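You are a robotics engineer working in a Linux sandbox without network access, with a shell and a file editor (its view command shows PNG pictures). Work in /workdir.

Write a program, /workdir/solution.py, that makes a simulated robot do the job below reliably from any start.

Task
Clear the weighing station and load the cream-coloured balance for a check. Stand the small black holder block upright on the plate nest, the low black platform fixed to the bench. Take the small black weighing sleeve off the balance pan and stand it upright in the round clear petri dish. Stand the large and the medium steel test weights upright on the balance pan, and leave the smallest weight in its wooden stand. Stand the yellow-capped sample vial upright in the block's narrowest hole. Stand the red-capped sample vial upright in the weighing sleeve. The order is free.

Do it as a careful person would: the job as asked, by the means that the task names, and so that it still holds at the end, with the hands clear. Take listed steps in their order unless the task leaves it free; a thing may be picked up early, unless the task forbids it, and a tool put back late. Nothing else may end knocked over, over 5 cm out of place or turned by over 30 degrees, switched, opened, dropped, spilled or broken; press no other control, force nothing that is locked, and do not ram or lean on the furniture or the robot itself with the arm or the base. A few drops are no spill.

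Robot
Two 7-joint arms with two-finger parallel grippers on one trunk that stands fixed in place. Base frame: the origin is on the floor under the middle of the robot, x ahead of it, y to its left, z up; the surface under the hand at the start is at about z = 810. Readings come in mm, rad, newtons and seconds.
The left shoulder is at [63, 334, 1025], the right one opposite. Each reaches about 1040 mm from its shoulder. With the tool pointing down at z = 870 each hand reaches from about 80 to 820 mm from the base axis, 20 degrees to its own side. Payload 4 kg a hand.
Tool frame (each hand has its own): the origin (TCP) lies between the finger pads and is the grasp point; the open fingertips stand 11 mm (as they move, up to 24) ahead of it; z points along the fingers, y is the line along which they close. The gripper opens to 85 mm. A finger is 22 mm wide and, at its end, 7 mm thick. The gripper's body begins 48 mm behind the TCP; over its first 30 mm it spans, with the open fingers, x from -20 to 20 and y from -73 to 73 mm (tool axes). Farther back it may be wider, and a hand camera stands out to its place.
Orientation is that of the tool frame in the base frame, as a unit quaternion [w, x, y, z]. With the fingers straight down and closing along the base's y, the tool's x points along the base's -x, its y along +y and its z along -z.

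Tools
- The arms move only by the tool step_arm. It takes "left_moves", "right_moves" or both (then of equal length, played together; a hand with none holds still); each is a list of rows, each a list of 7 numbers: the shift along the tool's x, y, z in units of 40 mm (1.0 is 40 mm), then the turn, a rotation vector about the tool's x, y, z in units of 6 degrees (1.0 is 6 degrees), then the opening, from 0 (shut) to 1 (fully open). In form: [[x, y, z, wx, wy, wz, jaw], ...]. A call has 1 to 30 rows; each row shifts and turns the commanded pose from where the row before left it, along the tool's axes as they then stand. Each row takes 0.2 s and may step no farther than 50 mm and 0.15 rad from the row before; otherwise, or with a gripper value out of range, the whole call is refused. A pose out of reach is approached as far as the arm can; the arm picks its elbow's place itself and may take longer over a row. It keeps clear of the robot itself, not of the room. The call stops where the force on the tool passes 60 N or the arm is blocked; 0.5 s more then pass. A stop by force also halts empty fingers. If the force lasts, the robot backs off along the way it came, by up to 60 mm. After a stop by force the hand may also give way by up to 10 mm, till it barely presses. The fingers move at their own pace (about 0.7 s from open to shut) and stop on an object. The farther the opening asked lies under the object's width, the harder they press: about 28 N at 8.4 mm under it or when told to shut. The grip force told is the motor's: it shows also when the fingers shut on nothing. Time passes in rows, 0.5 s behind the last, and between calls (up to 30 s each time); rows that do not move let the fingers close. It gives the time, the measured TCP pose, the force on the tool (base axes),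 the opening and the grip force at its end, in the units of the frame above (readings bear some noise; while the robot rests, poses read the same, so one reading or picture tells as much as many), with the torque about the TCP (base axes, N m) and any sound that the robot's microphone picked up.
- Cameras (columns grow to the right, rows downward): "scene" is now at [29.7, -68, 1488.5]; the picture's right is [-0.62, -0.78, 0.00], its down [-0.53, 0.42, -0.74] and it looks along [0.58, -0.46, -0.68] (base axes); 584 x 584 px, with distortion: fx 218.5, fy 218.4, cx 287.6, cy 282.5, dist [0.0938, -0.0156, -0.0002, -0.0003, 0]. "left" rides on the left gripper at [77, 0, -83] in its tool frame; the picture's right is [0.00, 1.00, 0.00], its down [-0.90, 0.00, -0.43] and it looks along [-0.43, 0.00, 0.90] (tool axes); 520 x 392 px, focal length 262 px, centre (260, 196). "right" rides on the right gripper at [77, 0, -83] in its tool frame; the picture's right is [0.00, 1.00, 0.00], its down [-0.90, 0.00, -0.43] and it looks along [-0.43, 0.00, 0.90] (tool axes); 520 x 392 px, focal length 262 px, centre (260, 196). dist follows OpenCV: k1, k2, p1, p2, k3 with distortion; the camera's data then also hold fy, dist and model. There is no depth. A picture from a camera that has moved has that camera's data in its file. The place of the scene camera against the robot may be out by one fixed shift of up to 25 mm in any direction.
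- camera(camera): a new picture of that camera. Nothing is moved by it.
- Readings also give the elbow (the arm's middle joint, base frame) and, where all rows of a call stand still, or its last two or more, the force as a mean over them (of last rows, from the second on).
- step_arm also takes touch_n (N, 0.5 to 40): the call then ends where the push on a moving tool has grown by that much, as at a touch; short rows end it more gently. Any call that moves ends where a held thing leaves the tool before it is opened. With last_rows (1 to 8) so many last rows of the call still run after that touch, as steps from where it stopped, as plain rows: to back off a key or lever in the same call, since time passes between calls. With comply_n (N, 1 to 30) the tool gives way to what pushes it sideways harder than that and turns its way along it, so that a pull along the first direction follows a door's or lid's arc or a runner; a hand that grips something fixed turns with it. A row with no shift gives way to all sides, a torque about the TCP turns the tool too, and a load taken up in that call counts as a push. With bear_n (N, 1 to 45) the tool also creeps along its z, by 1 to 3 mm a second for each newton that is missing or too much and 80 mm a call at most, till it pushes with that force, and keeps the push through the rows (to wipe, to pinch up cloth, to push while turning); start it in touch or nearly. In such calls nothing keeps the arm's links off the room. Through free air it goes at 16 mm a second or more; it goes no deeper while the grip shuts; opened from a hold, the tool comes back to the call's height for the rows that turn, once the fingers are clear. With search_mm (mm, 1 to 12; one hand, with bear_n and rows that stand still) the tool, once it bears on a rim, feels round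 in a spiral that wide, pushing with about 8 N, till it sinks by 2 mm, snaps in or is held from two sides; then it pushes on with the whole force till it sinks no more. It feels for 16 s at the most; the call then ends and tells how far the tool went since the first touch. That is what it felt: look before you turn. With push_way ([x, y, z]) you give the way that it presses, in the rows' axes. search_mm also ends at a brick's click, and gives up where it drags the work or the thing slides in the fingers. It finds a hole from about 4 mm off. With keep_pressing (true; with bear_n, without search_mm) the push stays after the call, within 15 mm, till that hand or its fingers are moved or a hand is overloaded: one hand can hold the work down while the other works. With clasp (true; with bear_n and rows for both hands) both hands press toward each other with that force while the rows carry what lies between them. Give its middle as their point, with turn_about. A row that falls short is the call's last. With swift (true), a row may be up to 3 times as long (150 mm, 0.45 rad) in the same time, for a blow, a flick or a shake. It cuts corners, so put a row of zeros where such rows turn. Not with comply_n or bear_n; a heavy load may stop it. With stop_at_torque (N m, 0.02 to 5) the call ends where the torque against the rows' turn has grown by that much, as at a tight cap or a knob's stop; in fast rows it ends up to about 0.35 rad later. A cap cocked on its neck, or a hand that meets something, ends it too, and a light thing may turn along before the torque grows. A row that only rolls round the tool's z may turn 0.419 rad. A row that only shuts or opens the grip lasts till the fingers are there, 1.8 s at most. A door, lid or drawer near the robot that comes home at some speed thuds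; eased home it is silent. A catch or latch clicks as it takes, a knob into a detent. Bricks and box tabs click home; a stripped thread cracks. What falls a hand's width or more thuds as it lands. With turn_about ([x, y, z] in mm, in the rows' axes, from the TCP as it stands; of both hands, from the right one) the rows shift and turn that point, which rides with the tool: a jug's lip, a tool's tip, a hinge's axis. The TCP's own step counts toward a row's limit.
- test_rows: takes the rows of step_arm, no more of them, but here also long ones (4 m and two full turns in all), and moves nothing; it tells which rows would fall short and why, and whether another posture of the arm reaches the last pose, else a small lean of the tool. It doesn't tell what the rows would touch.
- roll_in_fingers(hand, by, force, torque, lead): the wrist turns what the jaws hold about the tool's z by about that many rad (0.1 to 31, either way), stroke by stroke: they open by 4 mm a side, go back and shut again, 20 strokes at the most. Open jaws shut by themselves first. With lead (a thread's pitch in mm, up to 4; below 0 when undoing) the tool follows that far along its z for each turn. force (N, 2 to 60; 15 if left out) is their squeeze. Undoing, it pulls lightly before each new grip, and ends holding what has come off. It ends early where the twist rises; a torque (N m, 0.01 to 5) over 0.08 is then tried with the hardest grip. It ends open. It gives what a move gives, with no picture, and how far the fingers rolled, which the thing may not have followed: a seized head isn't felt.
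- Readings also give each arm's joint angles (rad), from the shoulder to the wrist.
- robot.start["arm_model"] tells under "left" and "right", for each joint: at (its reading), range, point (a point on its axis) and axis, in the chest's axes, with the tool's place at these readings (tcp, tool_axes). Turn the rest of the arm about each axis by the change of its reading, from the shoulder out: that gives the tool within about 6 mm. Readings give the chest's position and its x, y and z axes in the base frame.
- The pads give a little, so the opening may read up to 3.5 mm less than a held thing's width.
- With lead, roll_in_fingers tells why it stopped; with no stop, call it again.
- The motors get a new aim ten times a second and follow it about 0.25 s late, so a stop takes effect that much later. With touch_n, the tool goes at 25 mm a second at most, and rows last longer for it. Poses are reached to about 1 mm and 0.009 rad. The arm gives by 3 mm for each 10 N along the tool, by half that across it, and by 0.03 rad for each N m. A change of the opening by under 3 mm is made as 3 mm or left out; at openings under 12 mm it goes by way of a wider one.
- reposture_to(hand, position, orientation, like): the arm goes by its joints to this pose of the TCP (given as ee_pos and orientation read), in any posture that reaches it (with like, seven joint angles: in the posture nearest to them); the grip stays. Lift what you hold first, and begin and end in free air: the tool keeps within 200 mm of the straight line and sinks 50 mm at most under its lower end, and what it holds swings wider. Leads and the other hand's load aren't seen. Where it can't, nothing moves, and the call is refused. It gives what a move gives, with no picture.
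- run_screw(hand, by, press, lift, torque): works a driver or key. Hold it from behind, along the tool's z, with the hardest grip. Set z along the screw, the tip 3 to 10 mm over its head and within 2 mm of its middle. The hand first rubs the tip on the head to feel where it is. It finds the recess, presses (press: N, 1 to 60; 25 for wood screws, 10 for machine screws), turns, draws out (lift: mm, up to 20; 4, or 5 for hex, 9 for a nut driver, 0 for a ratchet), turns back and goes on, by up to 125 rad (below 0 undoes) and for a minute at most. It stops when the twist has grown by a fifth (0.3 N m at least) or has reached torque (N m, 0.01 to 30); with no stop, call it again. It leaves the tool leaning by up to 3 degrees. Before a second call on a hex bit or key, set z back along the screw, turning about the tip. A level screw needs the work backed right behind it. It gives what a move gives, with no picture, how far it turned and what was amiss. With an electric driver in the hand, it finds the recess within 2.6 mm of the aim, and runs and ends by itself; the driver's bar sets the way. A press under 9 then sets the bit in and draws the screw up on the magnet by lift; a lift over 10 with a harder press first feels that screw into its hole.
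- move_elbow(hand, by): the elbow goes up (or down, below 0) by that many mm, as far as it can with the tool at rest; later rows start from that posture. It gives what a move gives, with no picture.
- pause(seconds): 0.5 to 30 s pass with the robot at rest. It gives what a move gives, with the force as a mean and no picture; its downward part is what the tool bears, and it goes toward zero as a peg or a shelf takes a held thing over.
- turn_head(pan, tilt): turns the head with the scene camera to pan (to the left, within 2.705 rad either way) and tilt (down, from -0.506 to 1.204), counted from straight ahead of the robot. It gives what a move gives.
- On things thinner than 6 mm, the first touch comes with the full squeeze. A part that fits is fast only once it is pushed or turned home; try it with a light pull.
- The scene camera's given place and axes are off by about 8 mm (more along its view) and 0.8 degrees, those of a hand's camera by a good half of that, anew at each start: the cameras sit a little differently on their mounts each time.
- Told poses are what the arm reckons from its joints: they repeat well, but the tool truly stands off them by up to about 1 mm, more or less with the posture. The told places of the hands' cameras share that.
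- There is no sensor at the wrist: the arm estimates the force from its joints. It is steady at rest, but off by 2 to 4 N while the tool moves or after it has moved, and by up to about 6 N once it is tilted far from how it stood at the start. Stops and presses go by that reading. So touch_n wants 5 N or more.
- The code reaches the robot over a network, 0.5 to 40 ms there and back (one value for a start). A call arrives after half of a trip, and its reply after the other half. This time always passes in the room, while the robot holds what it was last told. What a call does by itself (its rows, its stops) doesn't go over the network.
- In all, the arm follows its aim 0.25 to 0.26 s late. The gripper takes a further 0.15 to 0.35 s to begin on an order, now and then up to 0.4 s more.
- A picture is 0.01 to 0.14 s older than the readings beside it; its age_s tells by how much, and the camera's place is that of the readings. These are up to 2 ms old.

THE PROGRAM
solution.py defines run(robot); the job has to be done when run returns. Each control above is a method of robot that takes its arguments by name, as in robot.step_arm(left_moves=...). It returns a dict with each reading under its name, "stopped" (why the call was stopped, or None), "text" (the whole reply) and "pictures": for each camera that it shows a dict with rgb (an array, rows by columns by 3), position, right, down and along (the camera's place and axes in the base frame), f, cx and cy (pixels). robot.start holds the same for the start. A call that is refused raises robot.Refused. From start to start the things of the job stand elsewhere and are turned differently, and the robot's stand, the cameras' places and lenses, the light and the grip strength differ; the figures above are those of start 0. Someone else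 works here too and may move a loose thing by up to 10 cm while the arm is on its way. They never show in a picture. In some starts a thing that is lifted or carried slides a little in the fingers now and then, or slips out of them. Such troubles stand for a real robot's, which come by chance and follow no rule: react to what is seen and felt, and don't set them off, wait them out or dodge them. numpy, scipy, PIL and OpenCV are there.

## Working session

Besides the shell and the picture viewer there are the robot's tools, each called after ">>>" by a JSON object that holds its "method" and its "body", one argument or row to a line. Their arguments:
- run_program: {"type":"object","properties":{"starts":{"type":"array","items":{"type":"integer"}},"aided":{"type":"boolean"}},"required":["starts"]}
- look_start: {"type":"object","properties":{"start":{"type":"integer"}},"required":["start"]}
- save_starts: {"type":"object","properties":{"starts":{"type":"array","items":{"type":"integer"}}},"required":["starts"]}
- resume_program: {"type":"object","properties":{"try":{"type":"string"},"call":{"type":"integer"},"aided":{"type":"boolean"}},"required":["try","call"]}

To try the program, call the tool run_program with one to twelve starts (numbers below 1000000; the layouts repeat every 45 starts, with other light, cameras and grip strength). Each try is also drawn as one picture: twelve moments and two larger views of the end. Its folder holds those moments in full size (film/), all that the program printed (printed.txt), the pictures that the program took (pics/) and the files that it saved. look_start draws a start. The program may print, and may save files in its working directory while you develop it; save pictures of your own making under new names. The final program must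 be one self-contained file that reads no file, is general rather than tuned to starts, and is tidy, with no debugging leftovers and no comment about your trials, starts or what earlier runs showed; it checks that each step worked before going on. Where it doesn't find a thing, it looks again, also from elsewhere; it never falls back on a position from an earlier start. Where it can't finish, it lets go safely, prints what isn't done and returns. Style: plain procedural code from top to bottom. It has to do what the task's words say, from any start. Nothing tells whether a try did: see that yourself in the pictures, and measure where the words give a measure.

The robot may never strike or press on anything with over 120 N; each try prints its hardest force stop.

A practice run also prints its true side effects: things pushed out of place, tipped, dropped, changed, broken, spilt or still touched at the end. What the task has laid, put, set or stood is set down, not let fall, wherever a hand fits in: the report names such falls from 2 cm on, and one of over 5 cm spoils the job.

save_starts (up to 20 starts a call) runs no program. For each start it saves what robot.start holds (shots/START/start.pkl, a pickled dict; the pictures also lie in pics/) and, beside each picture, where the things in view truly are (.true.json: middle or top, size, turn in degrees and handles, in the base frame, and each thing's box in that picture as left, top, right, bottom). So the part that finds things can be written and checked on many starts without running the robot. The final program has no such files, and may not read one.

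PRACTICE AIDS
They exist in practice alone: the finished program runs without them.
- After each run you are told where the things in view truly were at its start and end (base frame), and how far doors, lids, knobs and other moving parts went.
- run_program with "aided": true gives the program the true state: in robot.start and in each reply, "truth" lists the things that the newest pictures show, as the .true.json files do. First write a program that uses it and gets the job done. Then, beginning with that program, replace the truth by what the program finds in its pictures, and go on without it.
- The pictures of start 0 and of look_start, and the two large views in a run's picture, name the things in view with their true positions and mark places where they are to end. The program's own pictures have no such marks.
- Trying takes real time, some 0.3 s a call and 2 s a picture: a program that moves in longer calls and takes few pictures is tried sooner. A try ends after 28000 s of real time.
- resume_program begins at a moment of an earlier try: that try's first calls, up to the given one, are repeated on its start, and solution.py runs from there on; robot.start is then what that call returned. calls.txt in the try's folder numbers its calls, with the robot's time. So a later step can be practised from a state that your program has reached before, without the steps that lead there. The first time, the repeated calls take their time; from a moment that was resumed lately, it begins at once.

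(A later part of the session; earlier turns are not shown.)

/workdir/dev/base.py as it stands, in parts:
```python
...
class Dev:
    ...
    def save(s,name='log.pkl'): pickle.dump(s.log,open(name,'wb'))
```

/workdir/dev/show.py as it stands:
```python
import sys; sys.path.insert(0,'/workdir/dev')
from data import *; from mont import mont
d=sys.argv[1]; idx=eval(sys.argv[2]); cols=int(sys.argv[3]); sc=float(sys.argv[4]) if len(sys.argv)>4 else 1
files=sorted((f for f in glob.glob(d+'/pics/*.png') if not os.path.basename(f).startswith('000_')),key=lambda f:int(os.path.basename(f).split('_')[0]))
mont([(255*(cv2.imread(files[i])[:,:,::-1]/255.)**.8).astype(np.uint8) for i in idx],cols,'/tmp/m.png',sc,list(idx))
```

View /tmp/a.png

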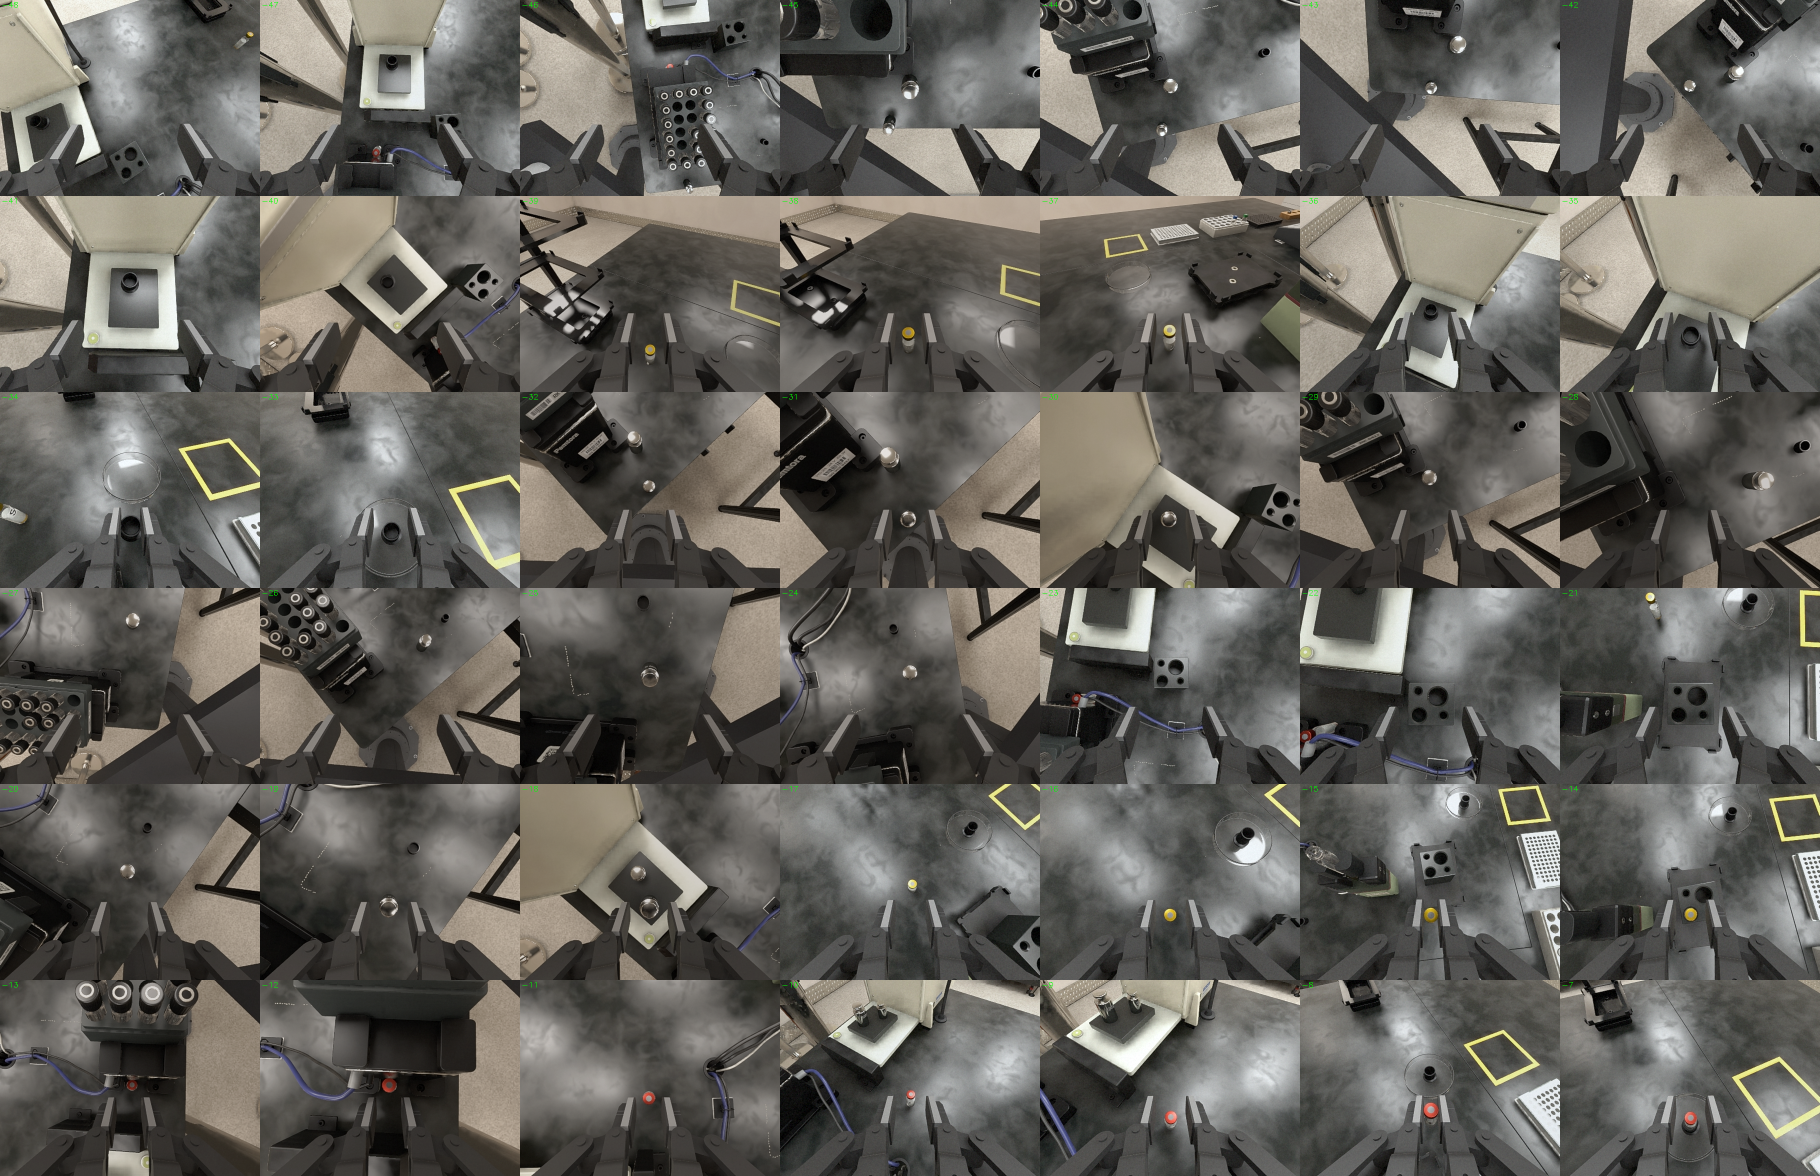

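View /tmp/b.png

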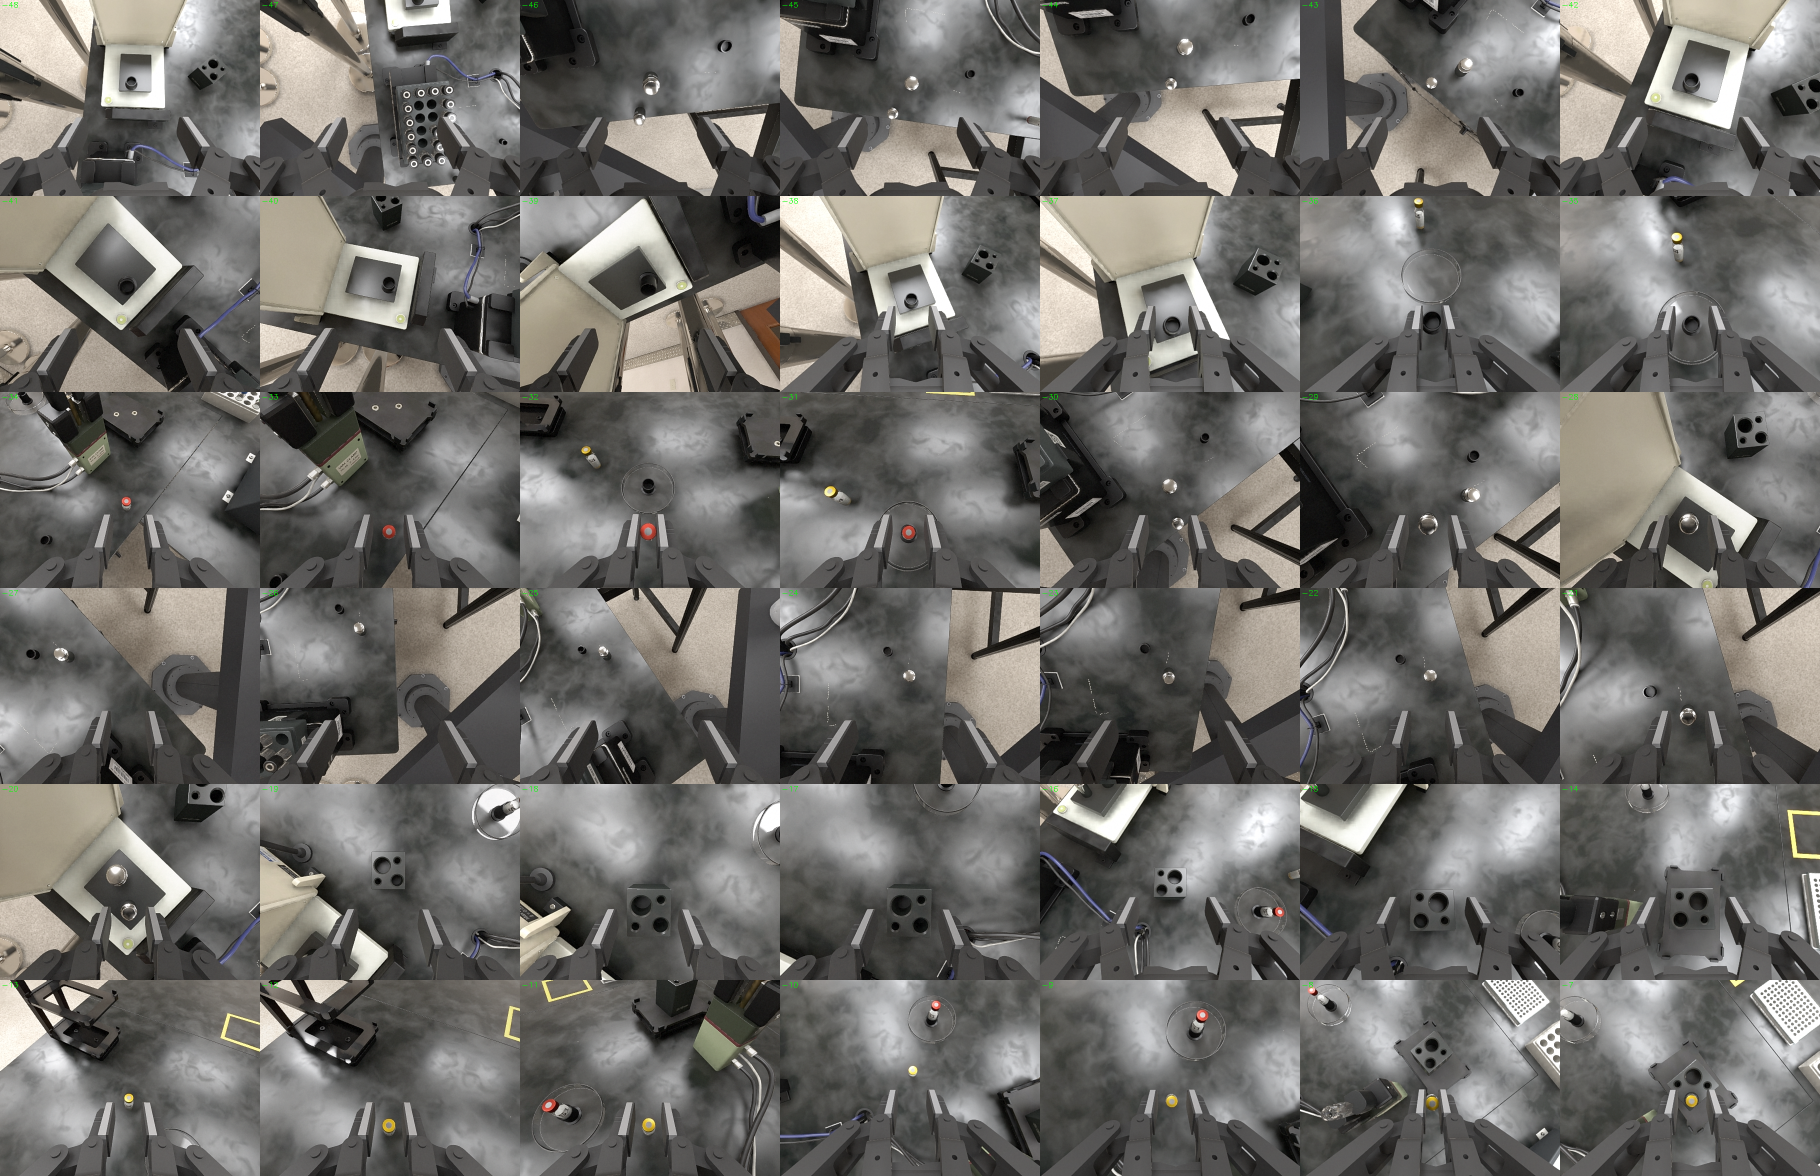

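```bash
cd /workdir; python3 dev/show.py runs/044_start90020 "list(range(-54,-6))" 8 0.42; cp /tmp/m.png /tmp/a.png;  python3 dev/show.py runs/044_start90005 "list(range(-42,-6))" 9 0.38; cp /tmp/m.png /tmp/b.png; python3 dev/show.py runs/044_start90031 "list(range(-42,-6))" 9 0.38; python3 -c "
from PIL import Image
ims=[Image.open(f) for f in ('/tmp/b.png','/tmp/m.png')]
o=Image.new('RGB',(ims[0].width,sum(i.height for i in ims)+20))
y=0
for i in ims: o.paste(i,(0,y)); y+=i.height+20
o.save('/tmp/b.png')"; for d in runs/044_*; do echo -n "$d $(ls $d/pics/*.png | wc -l); "; done
```

```text
runs/044_start90001 57; runs/044_start90005 64; runs/044_start90009 55; runs/044_start90013 59; runs/044_start90016 59; runs/044_start90020 77; runs/044_start90024 55; runs/044_start90027 68; runs/044_start90031 63; runs/044_start90034 55; runs/044_start90038 55; runs/044_start90042 67; 
```

View /tmp/a.png

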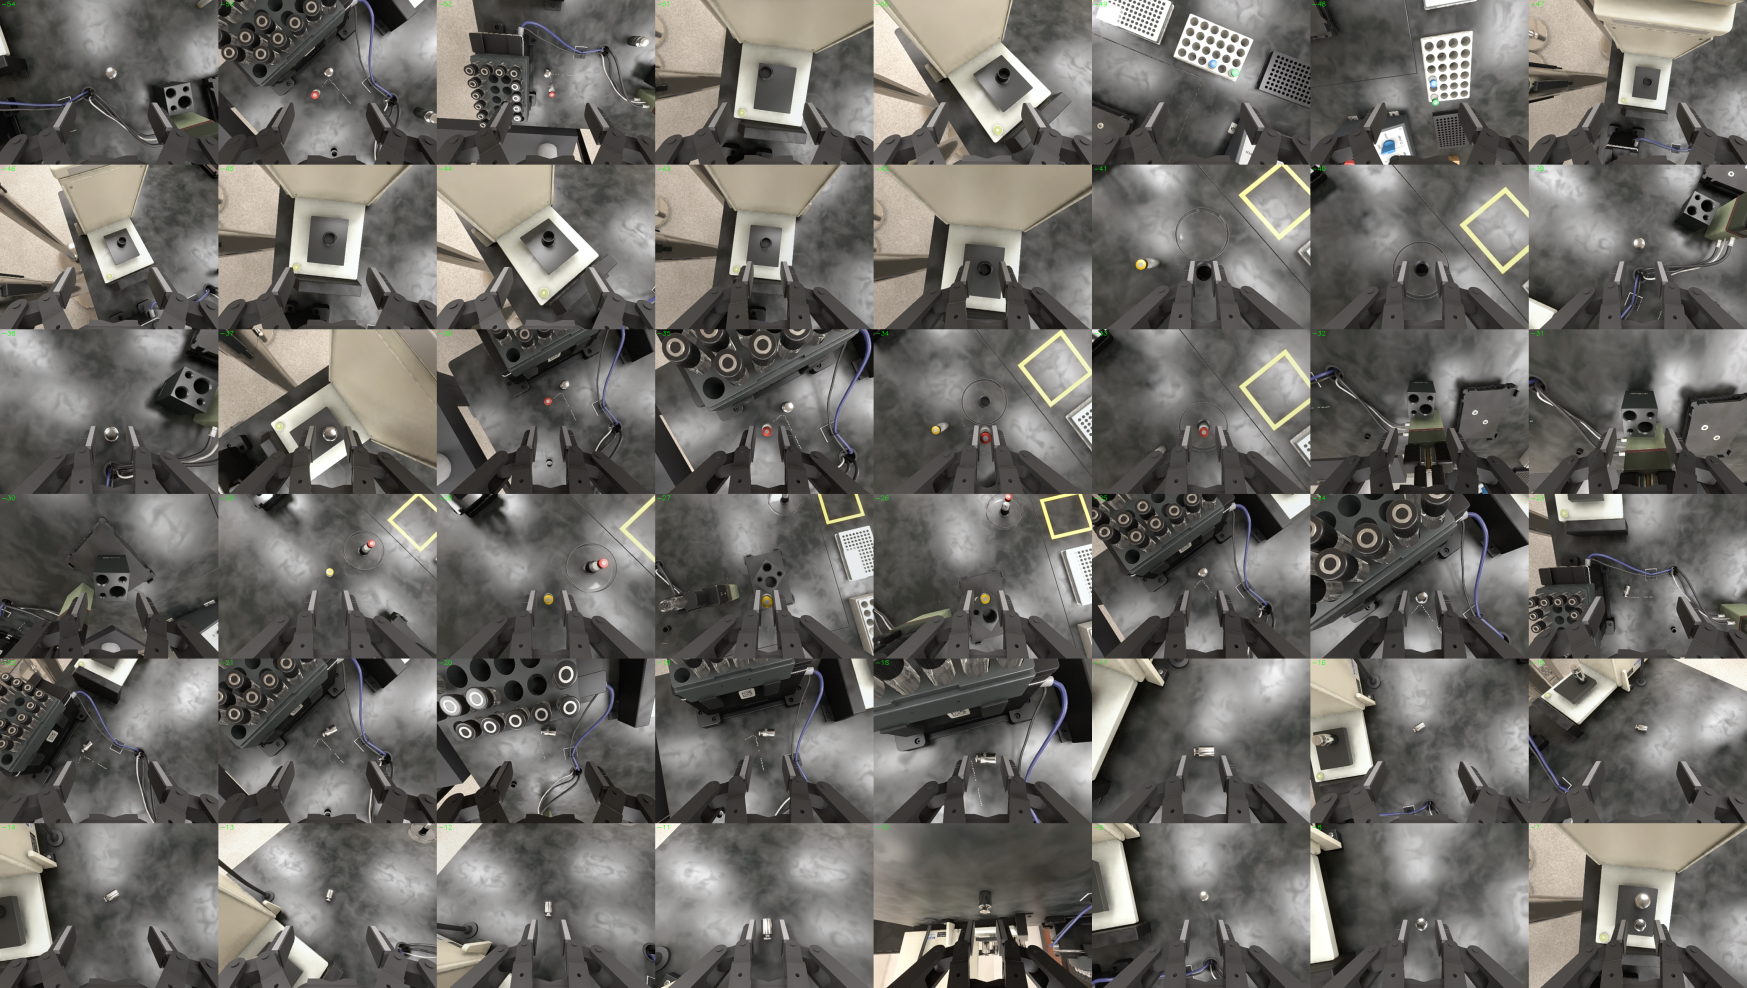

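View /tmp/b.png

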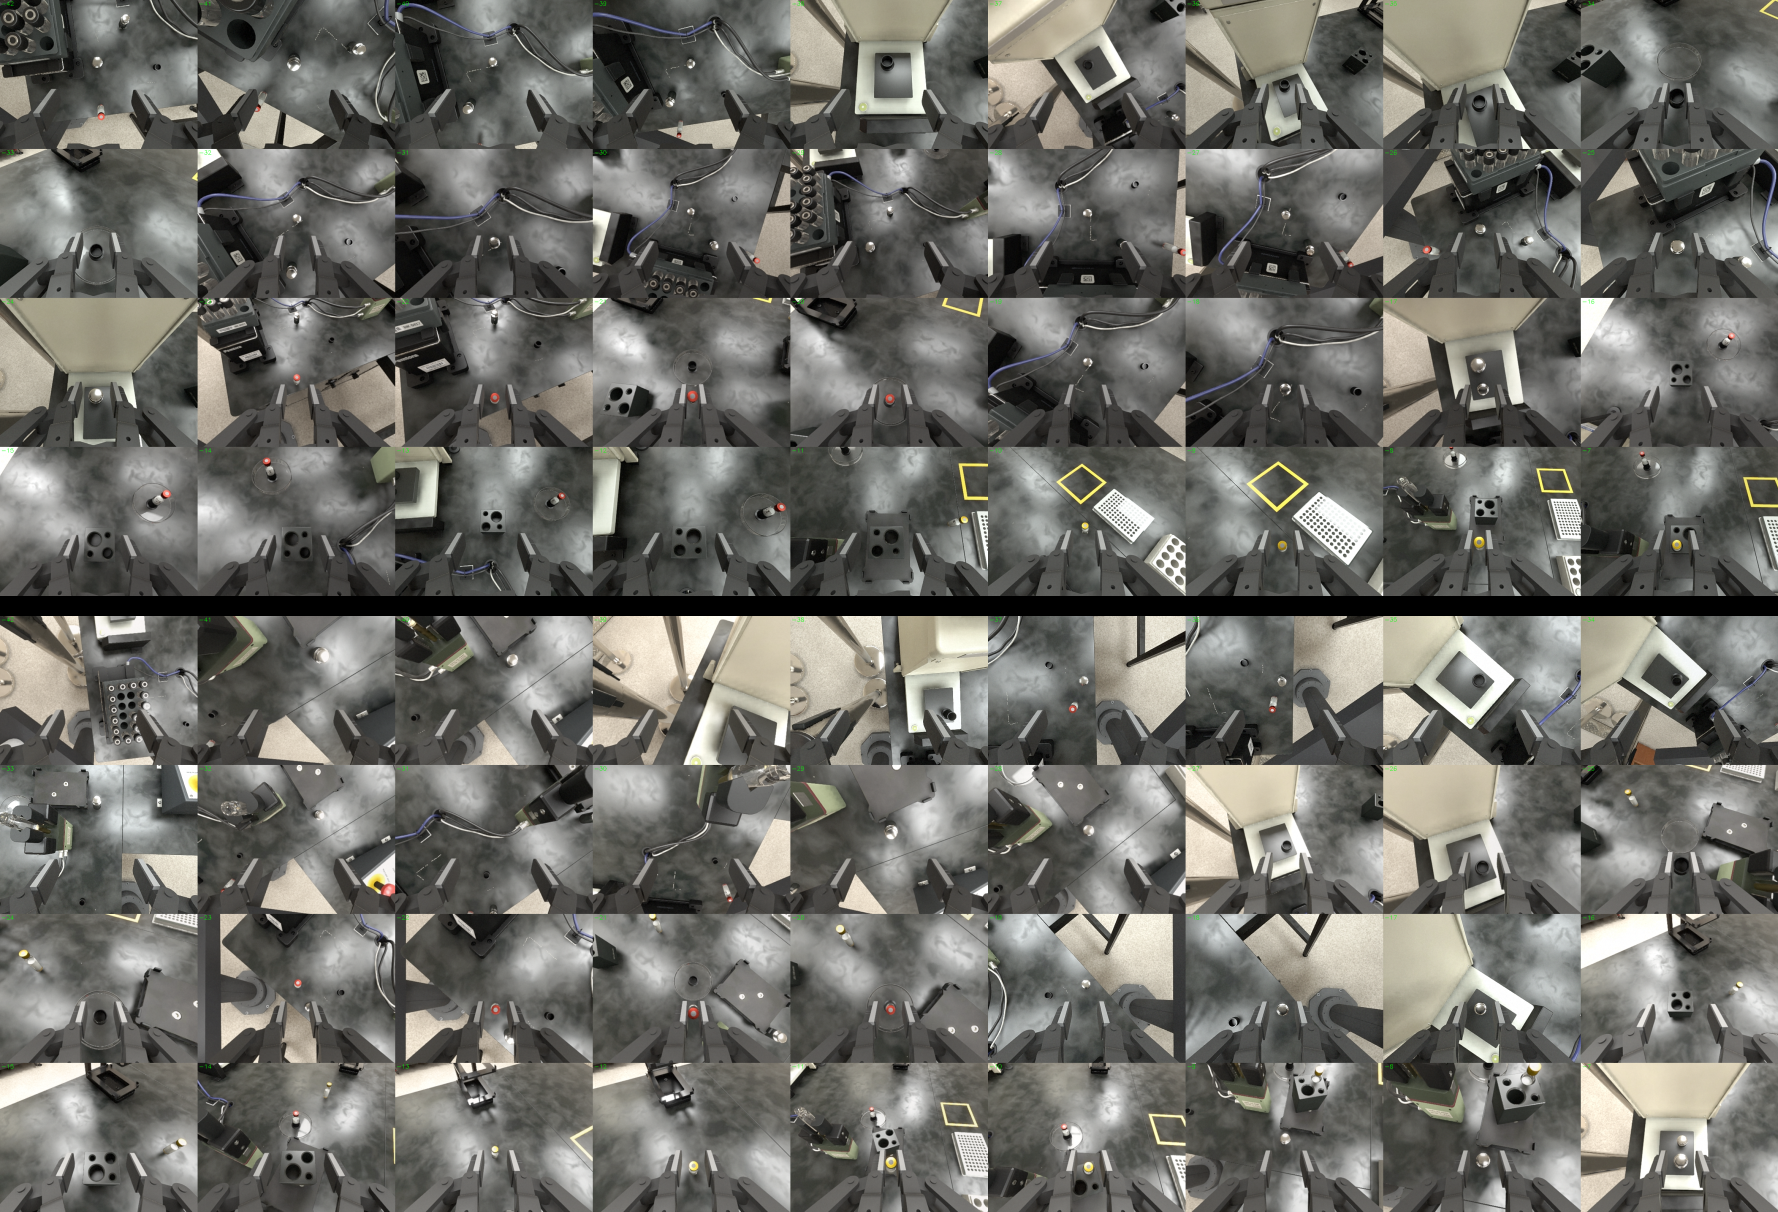

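>>> {"method": "run_program", "body": {
  "starts": [180002,180006,180011,180014,180018,180022,180025,180029,180033,180036,180040,180043]
}}

```text
start 180002: the program ran to its end; ended at 619 s after 349 calls; force stops 0; side effects: none; picture: runs/045_start180002/film.png
truly, at the start (base frame, mm): vial holder block middle [807.0, -382.0, 836.0], turned 94.0 degrees; plate nest top [446.0, -716.0, 839.0], turned 0.0 degrees; weighing sleeve top [764.0, -256.0, 871.0], turned -78.0 degrees; petri dish top [724.0, -580.0, 814.0], turned 94.0 degrees; hundred gram test weight middle [396.0, -369.0, 829.0], turned -107.0 degrees; weighing pan top [742.0, -253.0, 868.0], turned 0.0 degrees; fifty gram test weight middle [309.0, -379.0, 825.0], turned 127.0 degrees; sample vial middle [707.0, -869.0, 833.0], turned -20.0 degrees; holder block narrow hole top [794.0, -395.0, 835.0], turned 94.0 degrees; sample vial middle [477.0, -164.0, 833.0], turned -177.0 degrees; glass vial middle [437.0, -599.0, 962.0], turned 30.0 degrees; rear clamp jaw middle [437.0, -577.0, 925.0], slid to -1.1 (shut -1.0, open 3.0); front clamp jaw middle [437.0, -620.0, 925.0], slid to -1.1 (shut -1.0, open 3.0); vial clamp module middle [437.0, -592.0, 875.0], turned 0.0 degrees; air hose middle [492.0, -486.0, 838.0]; vial cap middle [385.0, -438.0, 815.0], turned 20.0 degrees
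truly, at the end (base frame, mm): vial holder block middle [448.0, -713.0, 865.0], turned 95.0 degrees; plate nest top [446.0, -716.0, 839.0], turned 0.0 degrees; weighing sleeve top [724.0, -583.0, 817.0], turned -170.0 degrees; petri dish top [724.0, -580.0, 814.0], turned 94.0 degrees; hundred gram test weight middle [728.0, -263.0, 887.0], turned 25.0 degrees; weighing pan top [742.0, -253.0, 867.0], turned 0.0 degrees; fifty gram test weight middle [763.0, -242.0, 882.0], turned -162.0 degrees; sample vial middle [435.0, -728.0, 887.0], turned 14.0 degrees; holder block narrow hole top [436.0, -727.0, 864.0], turned 95.0 degrees; sample vial middle [724.0, -583.0, 840.0], turned -110.0 degrees; emergency stop middle [135.0, -719.0, 899.0], slid to 0.0 (shut 0.0, open 6.0); clamp valve middle [132.0, -795.0, 862.0], turned to 0.0 degrees (shut 0.0, open 90.0); air pump switch middle [72.0, -795.0, 862.0], turned to 0.0 degrees (shut 0.0, open 90.0); sample vial middle [240.0, -915.0, 836.0], turned -12.0 degrees; shaker heat dial middle [7.0, -796.0, 862.0], turned to -60.0 degrees (shut -60.0, open 60.0); shaker run key middle [6.0, -717.0, 876.0], slid to -0.0 (shut 0.0, open 2.0)
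truly, parts that move: rear clamp jaw slides from -1 (shut) to 3 (open) mm: -1.1 at the start, -1.1 to -1.1 on the way, -1.1 at the end; front clamp jaw slides from -1 (shut) to 3 (open) mm: -1.1 at the start, -1.1 to -1.1 on the way, -1.1 at the end; emergency stop slides from 0 (shut) to 6 (open) mm: 0 at the start, 0 to 0 on the way, 0 at the end; clamp valve turns from 0 (shut) to 90 (open) degrees: 0 at the start, 0 to 0 on the way, 0 at the end; air pump switch turns from 0 (shut) to 90 (open) degrees: 0 at the start, 0 to 0 on the way, 0 at the end; shaker heat dial turns from -60 (shut) to 60 (open) degrees: -60 at the start, -60 to -60 on the way, -60 at the end; shaker run key slides from 0 (shut) to 2 (open) mm: -0 at the start, -0 to -0 on the way, -0 at the end; balance calibrate key slides from 0 (shut) to 2 (open) mm: -0 at the start, -0 to -0 on the way, -0 at the end
Everything is in its place.

start 180006: the program ran to its end; ended at 496 s after 308 calls; force stops 0; side effects: none; picture: runs/045_start180006/film.png
truly, at the start (base frame, mm): vial holder block middle [534.0, 745.0, 836.0], turned -68.0 degrees; plate nest top [765.0, 447.0, 839.0], turned 90.0 degrees; petri dish top [702.0, 758.0, 814.0], turned -87.0 degrees; hundred gram test weight middle [567.0, 349.0, 829.0], turned -58.0 degrees; fifty gram test weight middle [444.0, 434.0, 825.0], turned -171.0 degrees; sample vial middle [763.0, 654.0, 833.0], turned 102.0 degrees; holder block narrow hole top [542.0, 762.0, 835.0], turned -68.0 degrees; sample vial middle [418.0, 361.0, 833.0], turned 56.0 degrees; glass vial middle [649.0, 437.0, 962.0], turned 120.0 degrees; vial cap middle [303.0, 514.0, 946.0], turned -76.0 degrees; rear clamp jaw middle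 [627.0, 437.0, 925.0], slid to -1.1 (shut -1.0, open 3.0); vial cap middle [303.0, 494.0, 946.0], turned -72.0 degrees; air hose middle [536.0, 492.0, 838.0]; shaker lead middle [362.0, 577.0, 854.0]; shaker lead tail middle [462.0, 554.0, 816.0]; vial cap middle [303.0, 474.0, 946.0], turned -118.0 degrees
truly, at the end (base frame, mm): vial holder block middle [766.0, 449.0, 865.0], turned -52.0 degrees; plate nest top [765.0, 447.0, 839.0], turned 90.0 degrees; weighing sleeve top [701.0, 760.0, 817.0], turned -109.0 degrees; petri dish top [702.0, 758.0, 814.0], turned -87.0 degrees; hundred gram test weight middle [291.0, 760.0, 887.0], turned 32.0 degrees; weighing pan top [303.0, 742.0, 867.0], turned 90.0 degrees; fifty gram test weight middle [291.0, 724.0, 882.0], turned -146.0 degrees; sample vial middle [770.0, 467.0, 887.0], turned 65.0 degrees; holder block narrow hole top [769.0, 467.0, 864.0], turned -52.0 degrees; sample vial middle [701.0, 760.0, 840.0], turned 144.0 degrees; balance power key middle [255.0, 865.0, 1065.0], slid to -0.0 (shut 0.0, open 2.0); balance cable middle [392.0, 920.0, 954.0]; vial cap middle [243.0, 534.0, 946.0], turned -24.0 degrees; vial cap middle [263.0, 534.0, 946.0], turned -46.0 degrees; vial cap middle [283.0, 534.0, 946.0], turned -75.0 degrees; vial cap middle [303.0, 534.0, 946.0], turned -161.0 degrees
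truly, parts that move: rear clamp jaw slides from -1 (shut) to 3 (open) mm: -1.1 at the start, -1.1 to -1.1 on the way, -1.1 at the end; balance power key slides from 0 (shut) to 2 (open) mm: -0 at the start, -0 to -0 on the way, -0 at the end; balance tare key slides from 0 (shut) to 2 (open) mm: -0 at the start, -0 to -0 on the way, -0 at the end; balance calibrate key slides from 0 (shut) to 2 (open) mm: -0 at the start, -0 to -0 on the way, -0 at the end; front clamp jaw slides from -1 (shut) to 3 (open) mm: -1.1 at the start, -1.1 to -1.1 on the way, -1.1 at the end; emergency stop slides from 0 (shut) to 6 (open) mm: 0 at the start, 0 to 0 on the way, 0 at the end; shaker run key slides from 0 (shut) to 2 (open) mm: -0 at the start, -0 to -0 on the way, -0 at the end; shaker heat dial turns from -60 (shut) to 60 (open) degrees: -60 at the start, -60 to -60 on the way, -60 at the end
Everything is in its place.

start 180011: the program ran to its end; ended at 562 s after 323 calls; force stops 0; side effects: none; picture: runs/045_start180011/film.png
truly, at the start (base frame, mm): vial holder block middle [617.0, -614.0, 836.0], turned 177.0 degrees; plate nest top [396.0, -716.0, 839.0], turned 0.0 degrees; weighing sleeve top [675.0, -241.0, 871.0], turned 75.0 degrees; petri dish top [707.0, -759.0, 814.0], turned -21.0 degrees; hundred gram test weight middle [248.0, -219.0, 829.0], turned -65.0 degrees; weighing pan top [692.0, -253.0, 868.0], turned 0.0 degrees; fifty gram test weight middle [344.0, -480.0, 825.0], turned 104.0 degrees; sample vial middle [287.0, -759.0, 833.0], turned 172.0 degrees; holder block narrow hole top [629.0, -628.0, 835.0], turned 177.0 degrees; sample vial middle [313.0, -567.0, 833.0], turned -110.0 degrees; vial cap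 middle [484.0, -193.0, 946.0], turned -114.0 degrees; glass vial middle [387.0, -599.0, 962.0], turned 30.0 degrees; vial cap middle [464.0, -193.0, 946.0], turned -89.0 degrees; vial cap middle [444.0, -193.0, 946.0], turned -58.0 degrees; glass vial middle [484.0, -193.0, 926.0], turned -114.0 degrees; vial cap middle [484.0, -213.0, 946.0], turned -136.0 degrees
truly, at the end (base frame, mm): vial holder block middle [399.0, -715.0, 865.0], turned 131.0 degrees; plate nest top [396.0, -716.0, 839.0], turned 0.0 degrees; weighing sleeve top [708.0, -759.0, 817.0], turned 63.0 degrees; petri dish top [707.0, -759.0, 814.0], turned -21.0 degrees; hundred gram test weight middle [676.0, -241.0, 887.0], turned 13.0 degrees; weighing pan top [692.0, -253.0, 867.0], turned 0.0 degrees; fifty gram test weight middle [711.0, -261.0, 882.0], turned 152.0 degrees; sample vial middle [396.0, -733.0, 887.0], turned -166.0 degrees; holder block narrow hole top [396.0, -733.0, 864.0], turned 131.0 degrees; emergency stop middle [85.0, -719.0, 899.0], slid to 0.0 (shut 0.0, open 6.0); clamp valve middle [82.0, -795.0, 862.0], turned to 0.0 degrees (shut 0.0, open 90.0); air pump switch middle [22.0, -795.0, 862.0], turned to 0.0 degrees (shut 0.0, open 90.0); glass vial middle [387.0, -599.0, 962.0], turned 30.0 degrees; sample vial middle [190.0, -915.0, 836.0], turned -12.0 degrees; sample vial middle [230.0, -915.0, 836.0], turned 19.0 degrees; front clamp jaw middle [387.0, -620.0, 925.0], slid to -1.1 (shut -1.0, open 3.0)
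truly, parts that move: rear clamp jaw slides from -1 (shut) to 3 (open) mm: -1.1 at the start, -1.1 to -1.1 on the way, -1.1 at the end; front clamp jaw slides from -1 (shut) to 3 (open) mm: -1.1 at the start, -1.1 to -1.1 on the way, -1.1 at the end; emergency stop slides from 0 (shut) to 6 (open) mm: 0 at the start, 0 to 0 on the way, 0 at the end; clamp valve turns from 0 (shut) to 90 (open) degrees: 0 at the start, 0 to 0 on the way, 0 at the end; air pump switch turns from 0 (shut) to 90 (open) degrees: 0 at the start, 0 to 0 on the way, 0 at the end; balance calibrate key slides from 0 (shut) to 2 (open) mm: -0 at the start, -0 to -0 on the way, -0 at the end; balance tare key slides from 0 (shut) to 2 (open) mm: -0 at the start, -0 to -0 on the way, -0 at the end; balance power key slides from 0 (shut) to 2 (open) mm: -0 at the start, -0 to -0 on the way, -0 at the end
Everything is in its place.

start 180014: the program ran to its end; ended at 630 s after 354 calls; force stops 0; side effects: none; picture: runs/045_start180014/film.png
truly, at the start (base frame, mm): vial holder block middle [767.0, -371.0, 836.0], turned 84.0 degrees; plate nest top [396.0, -716.0, 839.0], turned 0.0 degrees; weighing sleeve top [701.0, -234.0, 871.0], turned 102.0 degrees; petri dish top [788.0, -587.0, 814.0], turned 140.0 degrees; hundred gram test weight middle [257.0, -483.0, 829.0], turned 152.0 degrees; weighing pan top [692.0, -253.0, 868.0], turned 0.0 degrees; fifty gram test weight middle [276.0, -352.0, 825.0], turned 7.0 degrees; sample vial middle [616.0, -844.0, 833.0], turned 53.0 degrees; holder block narrow hole top [752.0, -382.0, 835.0], turned 84.0 degrees; sample vial middle [353.0, -372.0, 833.0], turned 34.0 degrees; glass vial middle [387.0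, -599.0, 962.0], turned 30.0 degrees; rear clamp jaw middle [387.0, -577.0, 925.0], slid to -1.1 (shut -1.0, open 3.0); vial cap middle [484.0, -193.0, 946.0], turned -114.0 degrees; vial cap middle [464.0, -193.0, 946.0], turned -89.0 degrees; glass vial middle [484.0, -193.0, 926.0], turned -114.0 degrees; vial cap middle [444.0, -193.0, 946.0], turned -58.0 degrees
truly, at the end (base frame, mm): vial holder block middle [399.0, -716.0, 865.0], turned 94.0 degrees; plate nest top [396.0, -716.0, 839.0], turned 0.0 degrees; weighing sleeve top [791.0, -587.0, 817.0], turned 92.0 degrees; petri dish top [788.0, -587.0, 814.0], turned 140.0 degrees; hundred gram test weight middle [674.0, -262.0, 887.0], turned 159.0 degrees; weighing pan top [692.0, -253.0, 867.0], turned 0.0 degrees; fifty gram test weight middle [711.0, -241.0, 882.0], turned 68.0 degrees; sample vial middle [386.0, -730.0, 887.0], turned 86.0 degrees; holder block narrow hole top [386.0, -730.0, 864.0], turned 94.0 degrees; sample vial middle [790.0, -587.0, 840.0], turned -57.0 degrees; emergency stop middle [85.0, -719.0, 899.0], slid to 0.0 (shut 0.0, open 6.0); clamp valve middle [82.0, -795.0, 862.0], turned to 0.0 degrees (shut 0.0, open 90.0); air pump switch middle [22.0, -795.0, 862.0], turned to 0.0 degrees (shut 0.0, open 90.0); glass vial middle [387.0, -599.0, 962.0], turned 30.0 degrees; sample vial middle [190.0, -915.0, 836.0], turned -12.0 degrees; sample vial middle [230.0, -915.0, 836.0], turned 19.0 degrees
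truly, parts that move: rear clamp jaw slides from -1 (shut) to 3 (open) mm: -1.1 at the start, -1.1 to -1.1 on the way, -1.1 at the end; front clamp jaw slides from -1 (shut) to 3 (open) mm: -1.1 at the start, -1.1 to -1.1 on the way, -1.1 at the end; emergency stop slides from 0 (shut) to 6 (open) mm: 0 at the start, 0 to 0 on the way, 0 at the end; clamp valve turns from 0 (shut) to 90 (open) degrees: 0 at the start, 0 to 0 on the way, 0 at the end; air pump switch turns from 0 (shut) to 90 (open) degrees: 0 at the start, 0 to 0 on the way, 0 at the end; balance calibrate key slides from 0 (shut) to 2 (open) mm: -0 at the start, -0 to -0 on the way, -0 at the end; balance tare key slides from 0 (shut) to 2 (open) mm: -0 at the start, -0 to -0 on the way, -0 at the end; balance power key slides from 0 (shut) to 2 (open) mm: -0 at the start, -0 to -0 on the way, -0 at the end
Everything is in its place.

start 180018: the program ran to its end; ended at 670 s after 383 calls; force stops 0; side effects: none; picture: runs/045_start180018/film.png
truly, at the start (base frame, mm): vial holder block middle [364.0, -332.0, 836.0], turned -88.0 degrees; plate nest top [396.0, -716.0, 839.0], turned 0.0 degrees; weighing sleeve top [699.0, -239.0, 871.0], turned 132.0 degrees; petri dish top [666.0, -808.0, 814.0], turned 138.0 degrees; weighing pan top [692.0, -253.0, 868.0], turned 0.0 degrees; fifty gram test weight middle [414.0, -413.0, 825.0], turned 100.0 degrees; sample vial middle [466.0, -843.0, 833.0], turned 145.0 degrees; holder block narrow hole top [377.0, -319.0, 835.0], turned -88.0 degrees; sample vial middle [261.0, -262.0, 833.0], turned -73.0 degrees; glass vial middle [387.0, -599.0, 962.0], turned 30.0 degrees; vial cap middle [464.0, -193.0, 946.0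], turned -89.0 degrees; vial cap middle [444.0, -193.0, 946.0], turned -58.0 degrees; vial cap middle [484.0, -193.0, 946.0], turned -114.0 degrees; vial cap middle [424.0, -193.0, 946.0], turned -53.0 degrees; rear clamp jaw middle [387.0, -577.0, 925.0], slid to -1.1 (shut -1.0, open 3.0); vial cap middle [404.0, -193.0, 946.0], turned 165.0 degrees
truly, at the end (base frame, mm): vial holder block middle [398.0, -716.0, 865.0], turned 130.0 degrees; plate nest top [396.0, -716.0, 839.0], turned 0.0 degrees; weighing sleeve top [668.0, -809.0, 817.0], turned 68.0 degrees; petri dish top [666.0, -808.0, 814.0], turned 138.0 degrees; hundred gram test weight middle [673.0, -262.0, 887.0], turned -1.0 degrees; weighing pan top [692.0, -253.0, 867.0], turned 0.0 degrees; fifty gram test weight middle [710.0, -241.0, 882.0], turned 123.0 degrees; sample vial middle [395.0, -734.0, 887.0], turned 157.0 degrees; holder block narrow hole top [395.0, -734.0, 864.0], turned 130.0 degrees; sample vial middle [668.0, -809.0, 840.0], turned -6.0 degrees; emergency stop middle [85.0, -719.0, 899.0], slid to 0.0 (shut 0.0, open 6.0); clamp valve middle [82.0, -795.0, 862.0], turned to 0.0 degrees (shut 0.0, open 90.0); air pump switch middle [22.0, -795.0, 862.0], turned to 0.0 degrees (shut 0.0, open 90.0); glass vial middle [387.0, -599.0, 962.0], turned 30.0 degrees; sample vial middle [190.0, -915.0, 836.0], turned -12.0 degrees; sample vial middle [230.0, -915.0, 836.0], turned 19.0 degrees
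truly, parts that move: rear clamp jaw slides from -1 (shut) to 3 (open) mm: -1.1 at the start, -1.1 to -1.1 on the way, -1.1 at the end; front clamp jaw slides from -1 (shut) to 3 (open) mm: -1.1 at the start, -1.1 to -1.1 on the way, -1.1 at the end; emergency stop slides from 0 (shut) to 6 (open) mm: 0 at the start, 0 to 0 on the way, 0 at the end; clamp valve turns from 0 (shut) to 90 (open) degrees: 0 at the start, 0 to 0 on the way, 0 at the end; air pump switch turns from 0 (shut) to 90 (open) degrees: 0 at the start, 0 to 0 on the way, 0 at the end; balance calibrate key slides from 0 (shut) to 2 (open) mm: -0 at the start, -0 to -0 on the way, -0 at the end; balance tare key slides from 0 (shut) to 2 (open) mm: -0 at the start, -0 to -0 on the way, -0 at the end; balance power key slides from 0 (shut) to 2 (open) mm: -0 at the start, -0 to -0 on the way, -0 at the end
Everything is in its place.

start 180022: the program ran to its end; ended at 688 s after 389 calls; force stops 0; side effects: none; picture: runs/045_start180022/film.png
truly, at the start (base frame, mm): vial holder block middle [776.0, 121.0, 836.0], turned -85.0 degrees; plate nest top [751.0, -261.0, 839.0], turned 45.0 degrees; weighing sleeve top [635.0, 301.0, 871.0], turned -27.0 degrees; petri dish top [882.0, 71.0, 814.0], turned -39.0 degrees; hundred gram test weight middle [440.0, -58.0, 829.0], turned 94.0 degrees; weighing pan top [633.0, 275.0, 868.0], turned 45.0 degrees; fifty gram test weight middle [346.0, 6.0, 825.0], turned -74.0 degrees; sample vial middle [957.0, -21.0, 833.0], turned 153.0 degrees; holder block narrow hole top [788.0, 134.0, 835.0], turned -85.0 degrees; sample vial middle [298.0, 71.0, 833.0], turned 148.0 degrees; vial cap middle [443.0, 170.0,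 946.0], turned -69.0 degrees; vial cap middle [429.0, 156.0, 946.0], turned -44.0 degrees; vial cap middle [415.0, 142.0, 946.0], turned -13.0 degrees; vial cap middle [458.0, 156.0, 946.0], turned -91.0 degrees; vial cap middle [401.0, 128.0, 946.0], turned -8.0 degrees; vial cap middle [429.0, 72.0, 946.0], turned 97.0 degrees
truly, at the end (base frame, mm): vial holder block middle [752.0, -259.0, 865.0], turned -44.0 degrees; plate nest top [751.0, -261.0, 839.0], turned 45.0 degrees; weighing sleeve top [884.0, 71.0, 817.0], turned -85.0 degrees; petri dish top [883.0, 70.0, 814.0], turned -39.0 degrees; hundred gram test weight middle [612.0, 269.0, 887.0], turned -156.0 degrees; weighing pan top [633.0, 275.0, 867.0], turned 45.0 degrees; fifty gram test weight middle [653.0, 281.0, 882.0], turned -81.0 degrees; sample vial middle [752.0, -241.0, 887.0], turned -162.0 degrees; holder block narrow hole top [752.0, -241.0, 864.0], turned -44.0 degrees; sample vial middle [883.0, 71.0, 840.0], turned 108.0 degrees; barrier belt middle [110.0, 748.0, 929.0], its own corners [[-191.0, 1040.0, 905.0], [412.0, 457.0, 905.0], [412.0, 457.0, 955.0], [-191.0, 1040.0, 955.0]], 8% lying open; barrier belt middle [331.0, 1016.0, 929.0], its own corners [[49.0, 1288.0, 905.0], [612.0, 745.0, 905.0], [612.0, 745.0, 955.0], [49.0, 1288.0, 955.0]], 8% lying open; mains switch middle [407.0, -720.0, 862.0], turned to 90.0 degrees (shut 0.0, open 90.0); shaker speed dial middle [450.0, -675.0, 862.0], turned to -60.0 degrees (shut -60.0, open 60.0)
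truly, parts that move: emergency stop slides from 0 (shut) to 6 (open) mm: 0 at the start, 0 to 0 on the way, 0 at the end; front clamp jaw slides from -1 (shut) to 3 (open) mm: -1.1 at the start, -1.1 to -1.1 on the way, -1.1 at the end; rear clamp jaw slides from -1 (shut) to 3 (open) mm: -1.1 at the start, -1.1 to -1.1 on the way, -1.1 at the end; shaker run key slides from 0 (shut) to 2 (open) mm: -0 at the start, -0 to -0 on the way, -0 at the end; shaker speed dial turns from -60 (shut) to 60 (open) degrees: -60 at the start, -60 to -60 on the way, -60 at the end; shaker heat dial turns from -60 (shut) to 60 (open) degrees: -60 at the start, -60 to -60 on the way, -60 at the end; mains switch turns from 0 (shut) to 90 (open) degrees: 90 at the start, 90 to 90 on the way, 90 at the end; clamp valve turns from 0 (shut) to 90 (open) degrees: 0 at the start, 0 to 0 on the way, 0 at the end
Everything is in its place.

start 180025: the program ran to its end; ended at 1653 s after 971 calls; force stops 0; side effects: none; picture: runs/045_start180025/film.png
truly, at the start (base frame, mm): vial holder block middle [720.0, -398.0, 836.0], turned -65.0 degrees; plate nest top [346.0, -716.0, 839.0], turned 0.0 degrees; weighing sleeve top [660.0, -263.0, 871.0], turned -40.0 degrees; petri dish top [441.0, -815.0, 814.0], turned 83.0 degrees; hundred gram test weight middle [198.0, -489.0, 829.0], turned 2.0 degrees; weighing pan top [642.0, -253.0, 868.0], turned 0.0 degrees; fifty gram test weight middle [283.0, -506.0, 825.0], turned -38.0 degrees; sample vial middle [643.0, -557.0, 833.0], turned 63.0 degrees; holder block narrow hole top [727.0, -381.0, 835.0], turned -65.0 degrees; sample vial middle [351.0, -411.0, 833.0], turned -144.0 degrees; glass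 vial middle [337.0, -599.0, 962.0], turned 30.0 degrees; rear clamp jaw middle [337.0, -577.0, 925.0], slid to -1.1 (shut -1.0, open 3.0); vial cap middle [394.0, -253.0, 946.0], turned -162.0 degrees; vial cap middle [374.0, -253.0, 946.0], turned 152.0 degrees; vial cap middle [414.0, -253.0, 946.0], turned -166.0 degrees; vial cap middle [354.0, -253.0, 946.0], turned 52.0 degrees
truly, at the end (base frame, mm): vial holder block middle [348.0, -716.0, 865.0], turned -133.0 degrees; plate nest top [346.0, -716.0, 839.0], turned 0.0 degrees; weighing sleeve top [442.0, -815.0, 817.0], turned -117.0 degrees; petri dish top [441.0, -815.0, 814.0], turned 83.0 degrees; hundred gram test weight middle [659.0, -241.0, 887.0], turned 109.0 degrees; weighing pan top [642.0, -253.0, 867.0], turned 0.0 degrees; fifty gram test weight middle [623.0, -242.0, 882.0], turned 52.0 degrees; sample vial middle [367.0, -715.0, 887.0], turned 26.0 degrees; holder block narrow hole top [367.0, -716.0, 864.0], turned -133.0 degrees; sample vial middle [442.0, -815.0, 840.0], turned -101.0 degrees; emergency stop middle [35.0, -719.0, 899.0], slid to 0.0 (shut 0.0, open 6.0); glass vial middle [337.0, -599.0, 962.0], turned 30.0 degrees; front clamp jaw middle [337.0, -620.0, 925.0], slid to -1.1 (shut -1.0, open 3.0); clamp valve middle [32.0, -795.0, 862.0], turned to 0.0 degrees (shut 0.0, open 90.0); sample vial middle [180.0, -915.0, 836.0], turned 19.0 degrees; sample vial middle [140.0, -915.0, 836.0], turned -12.0 degrees
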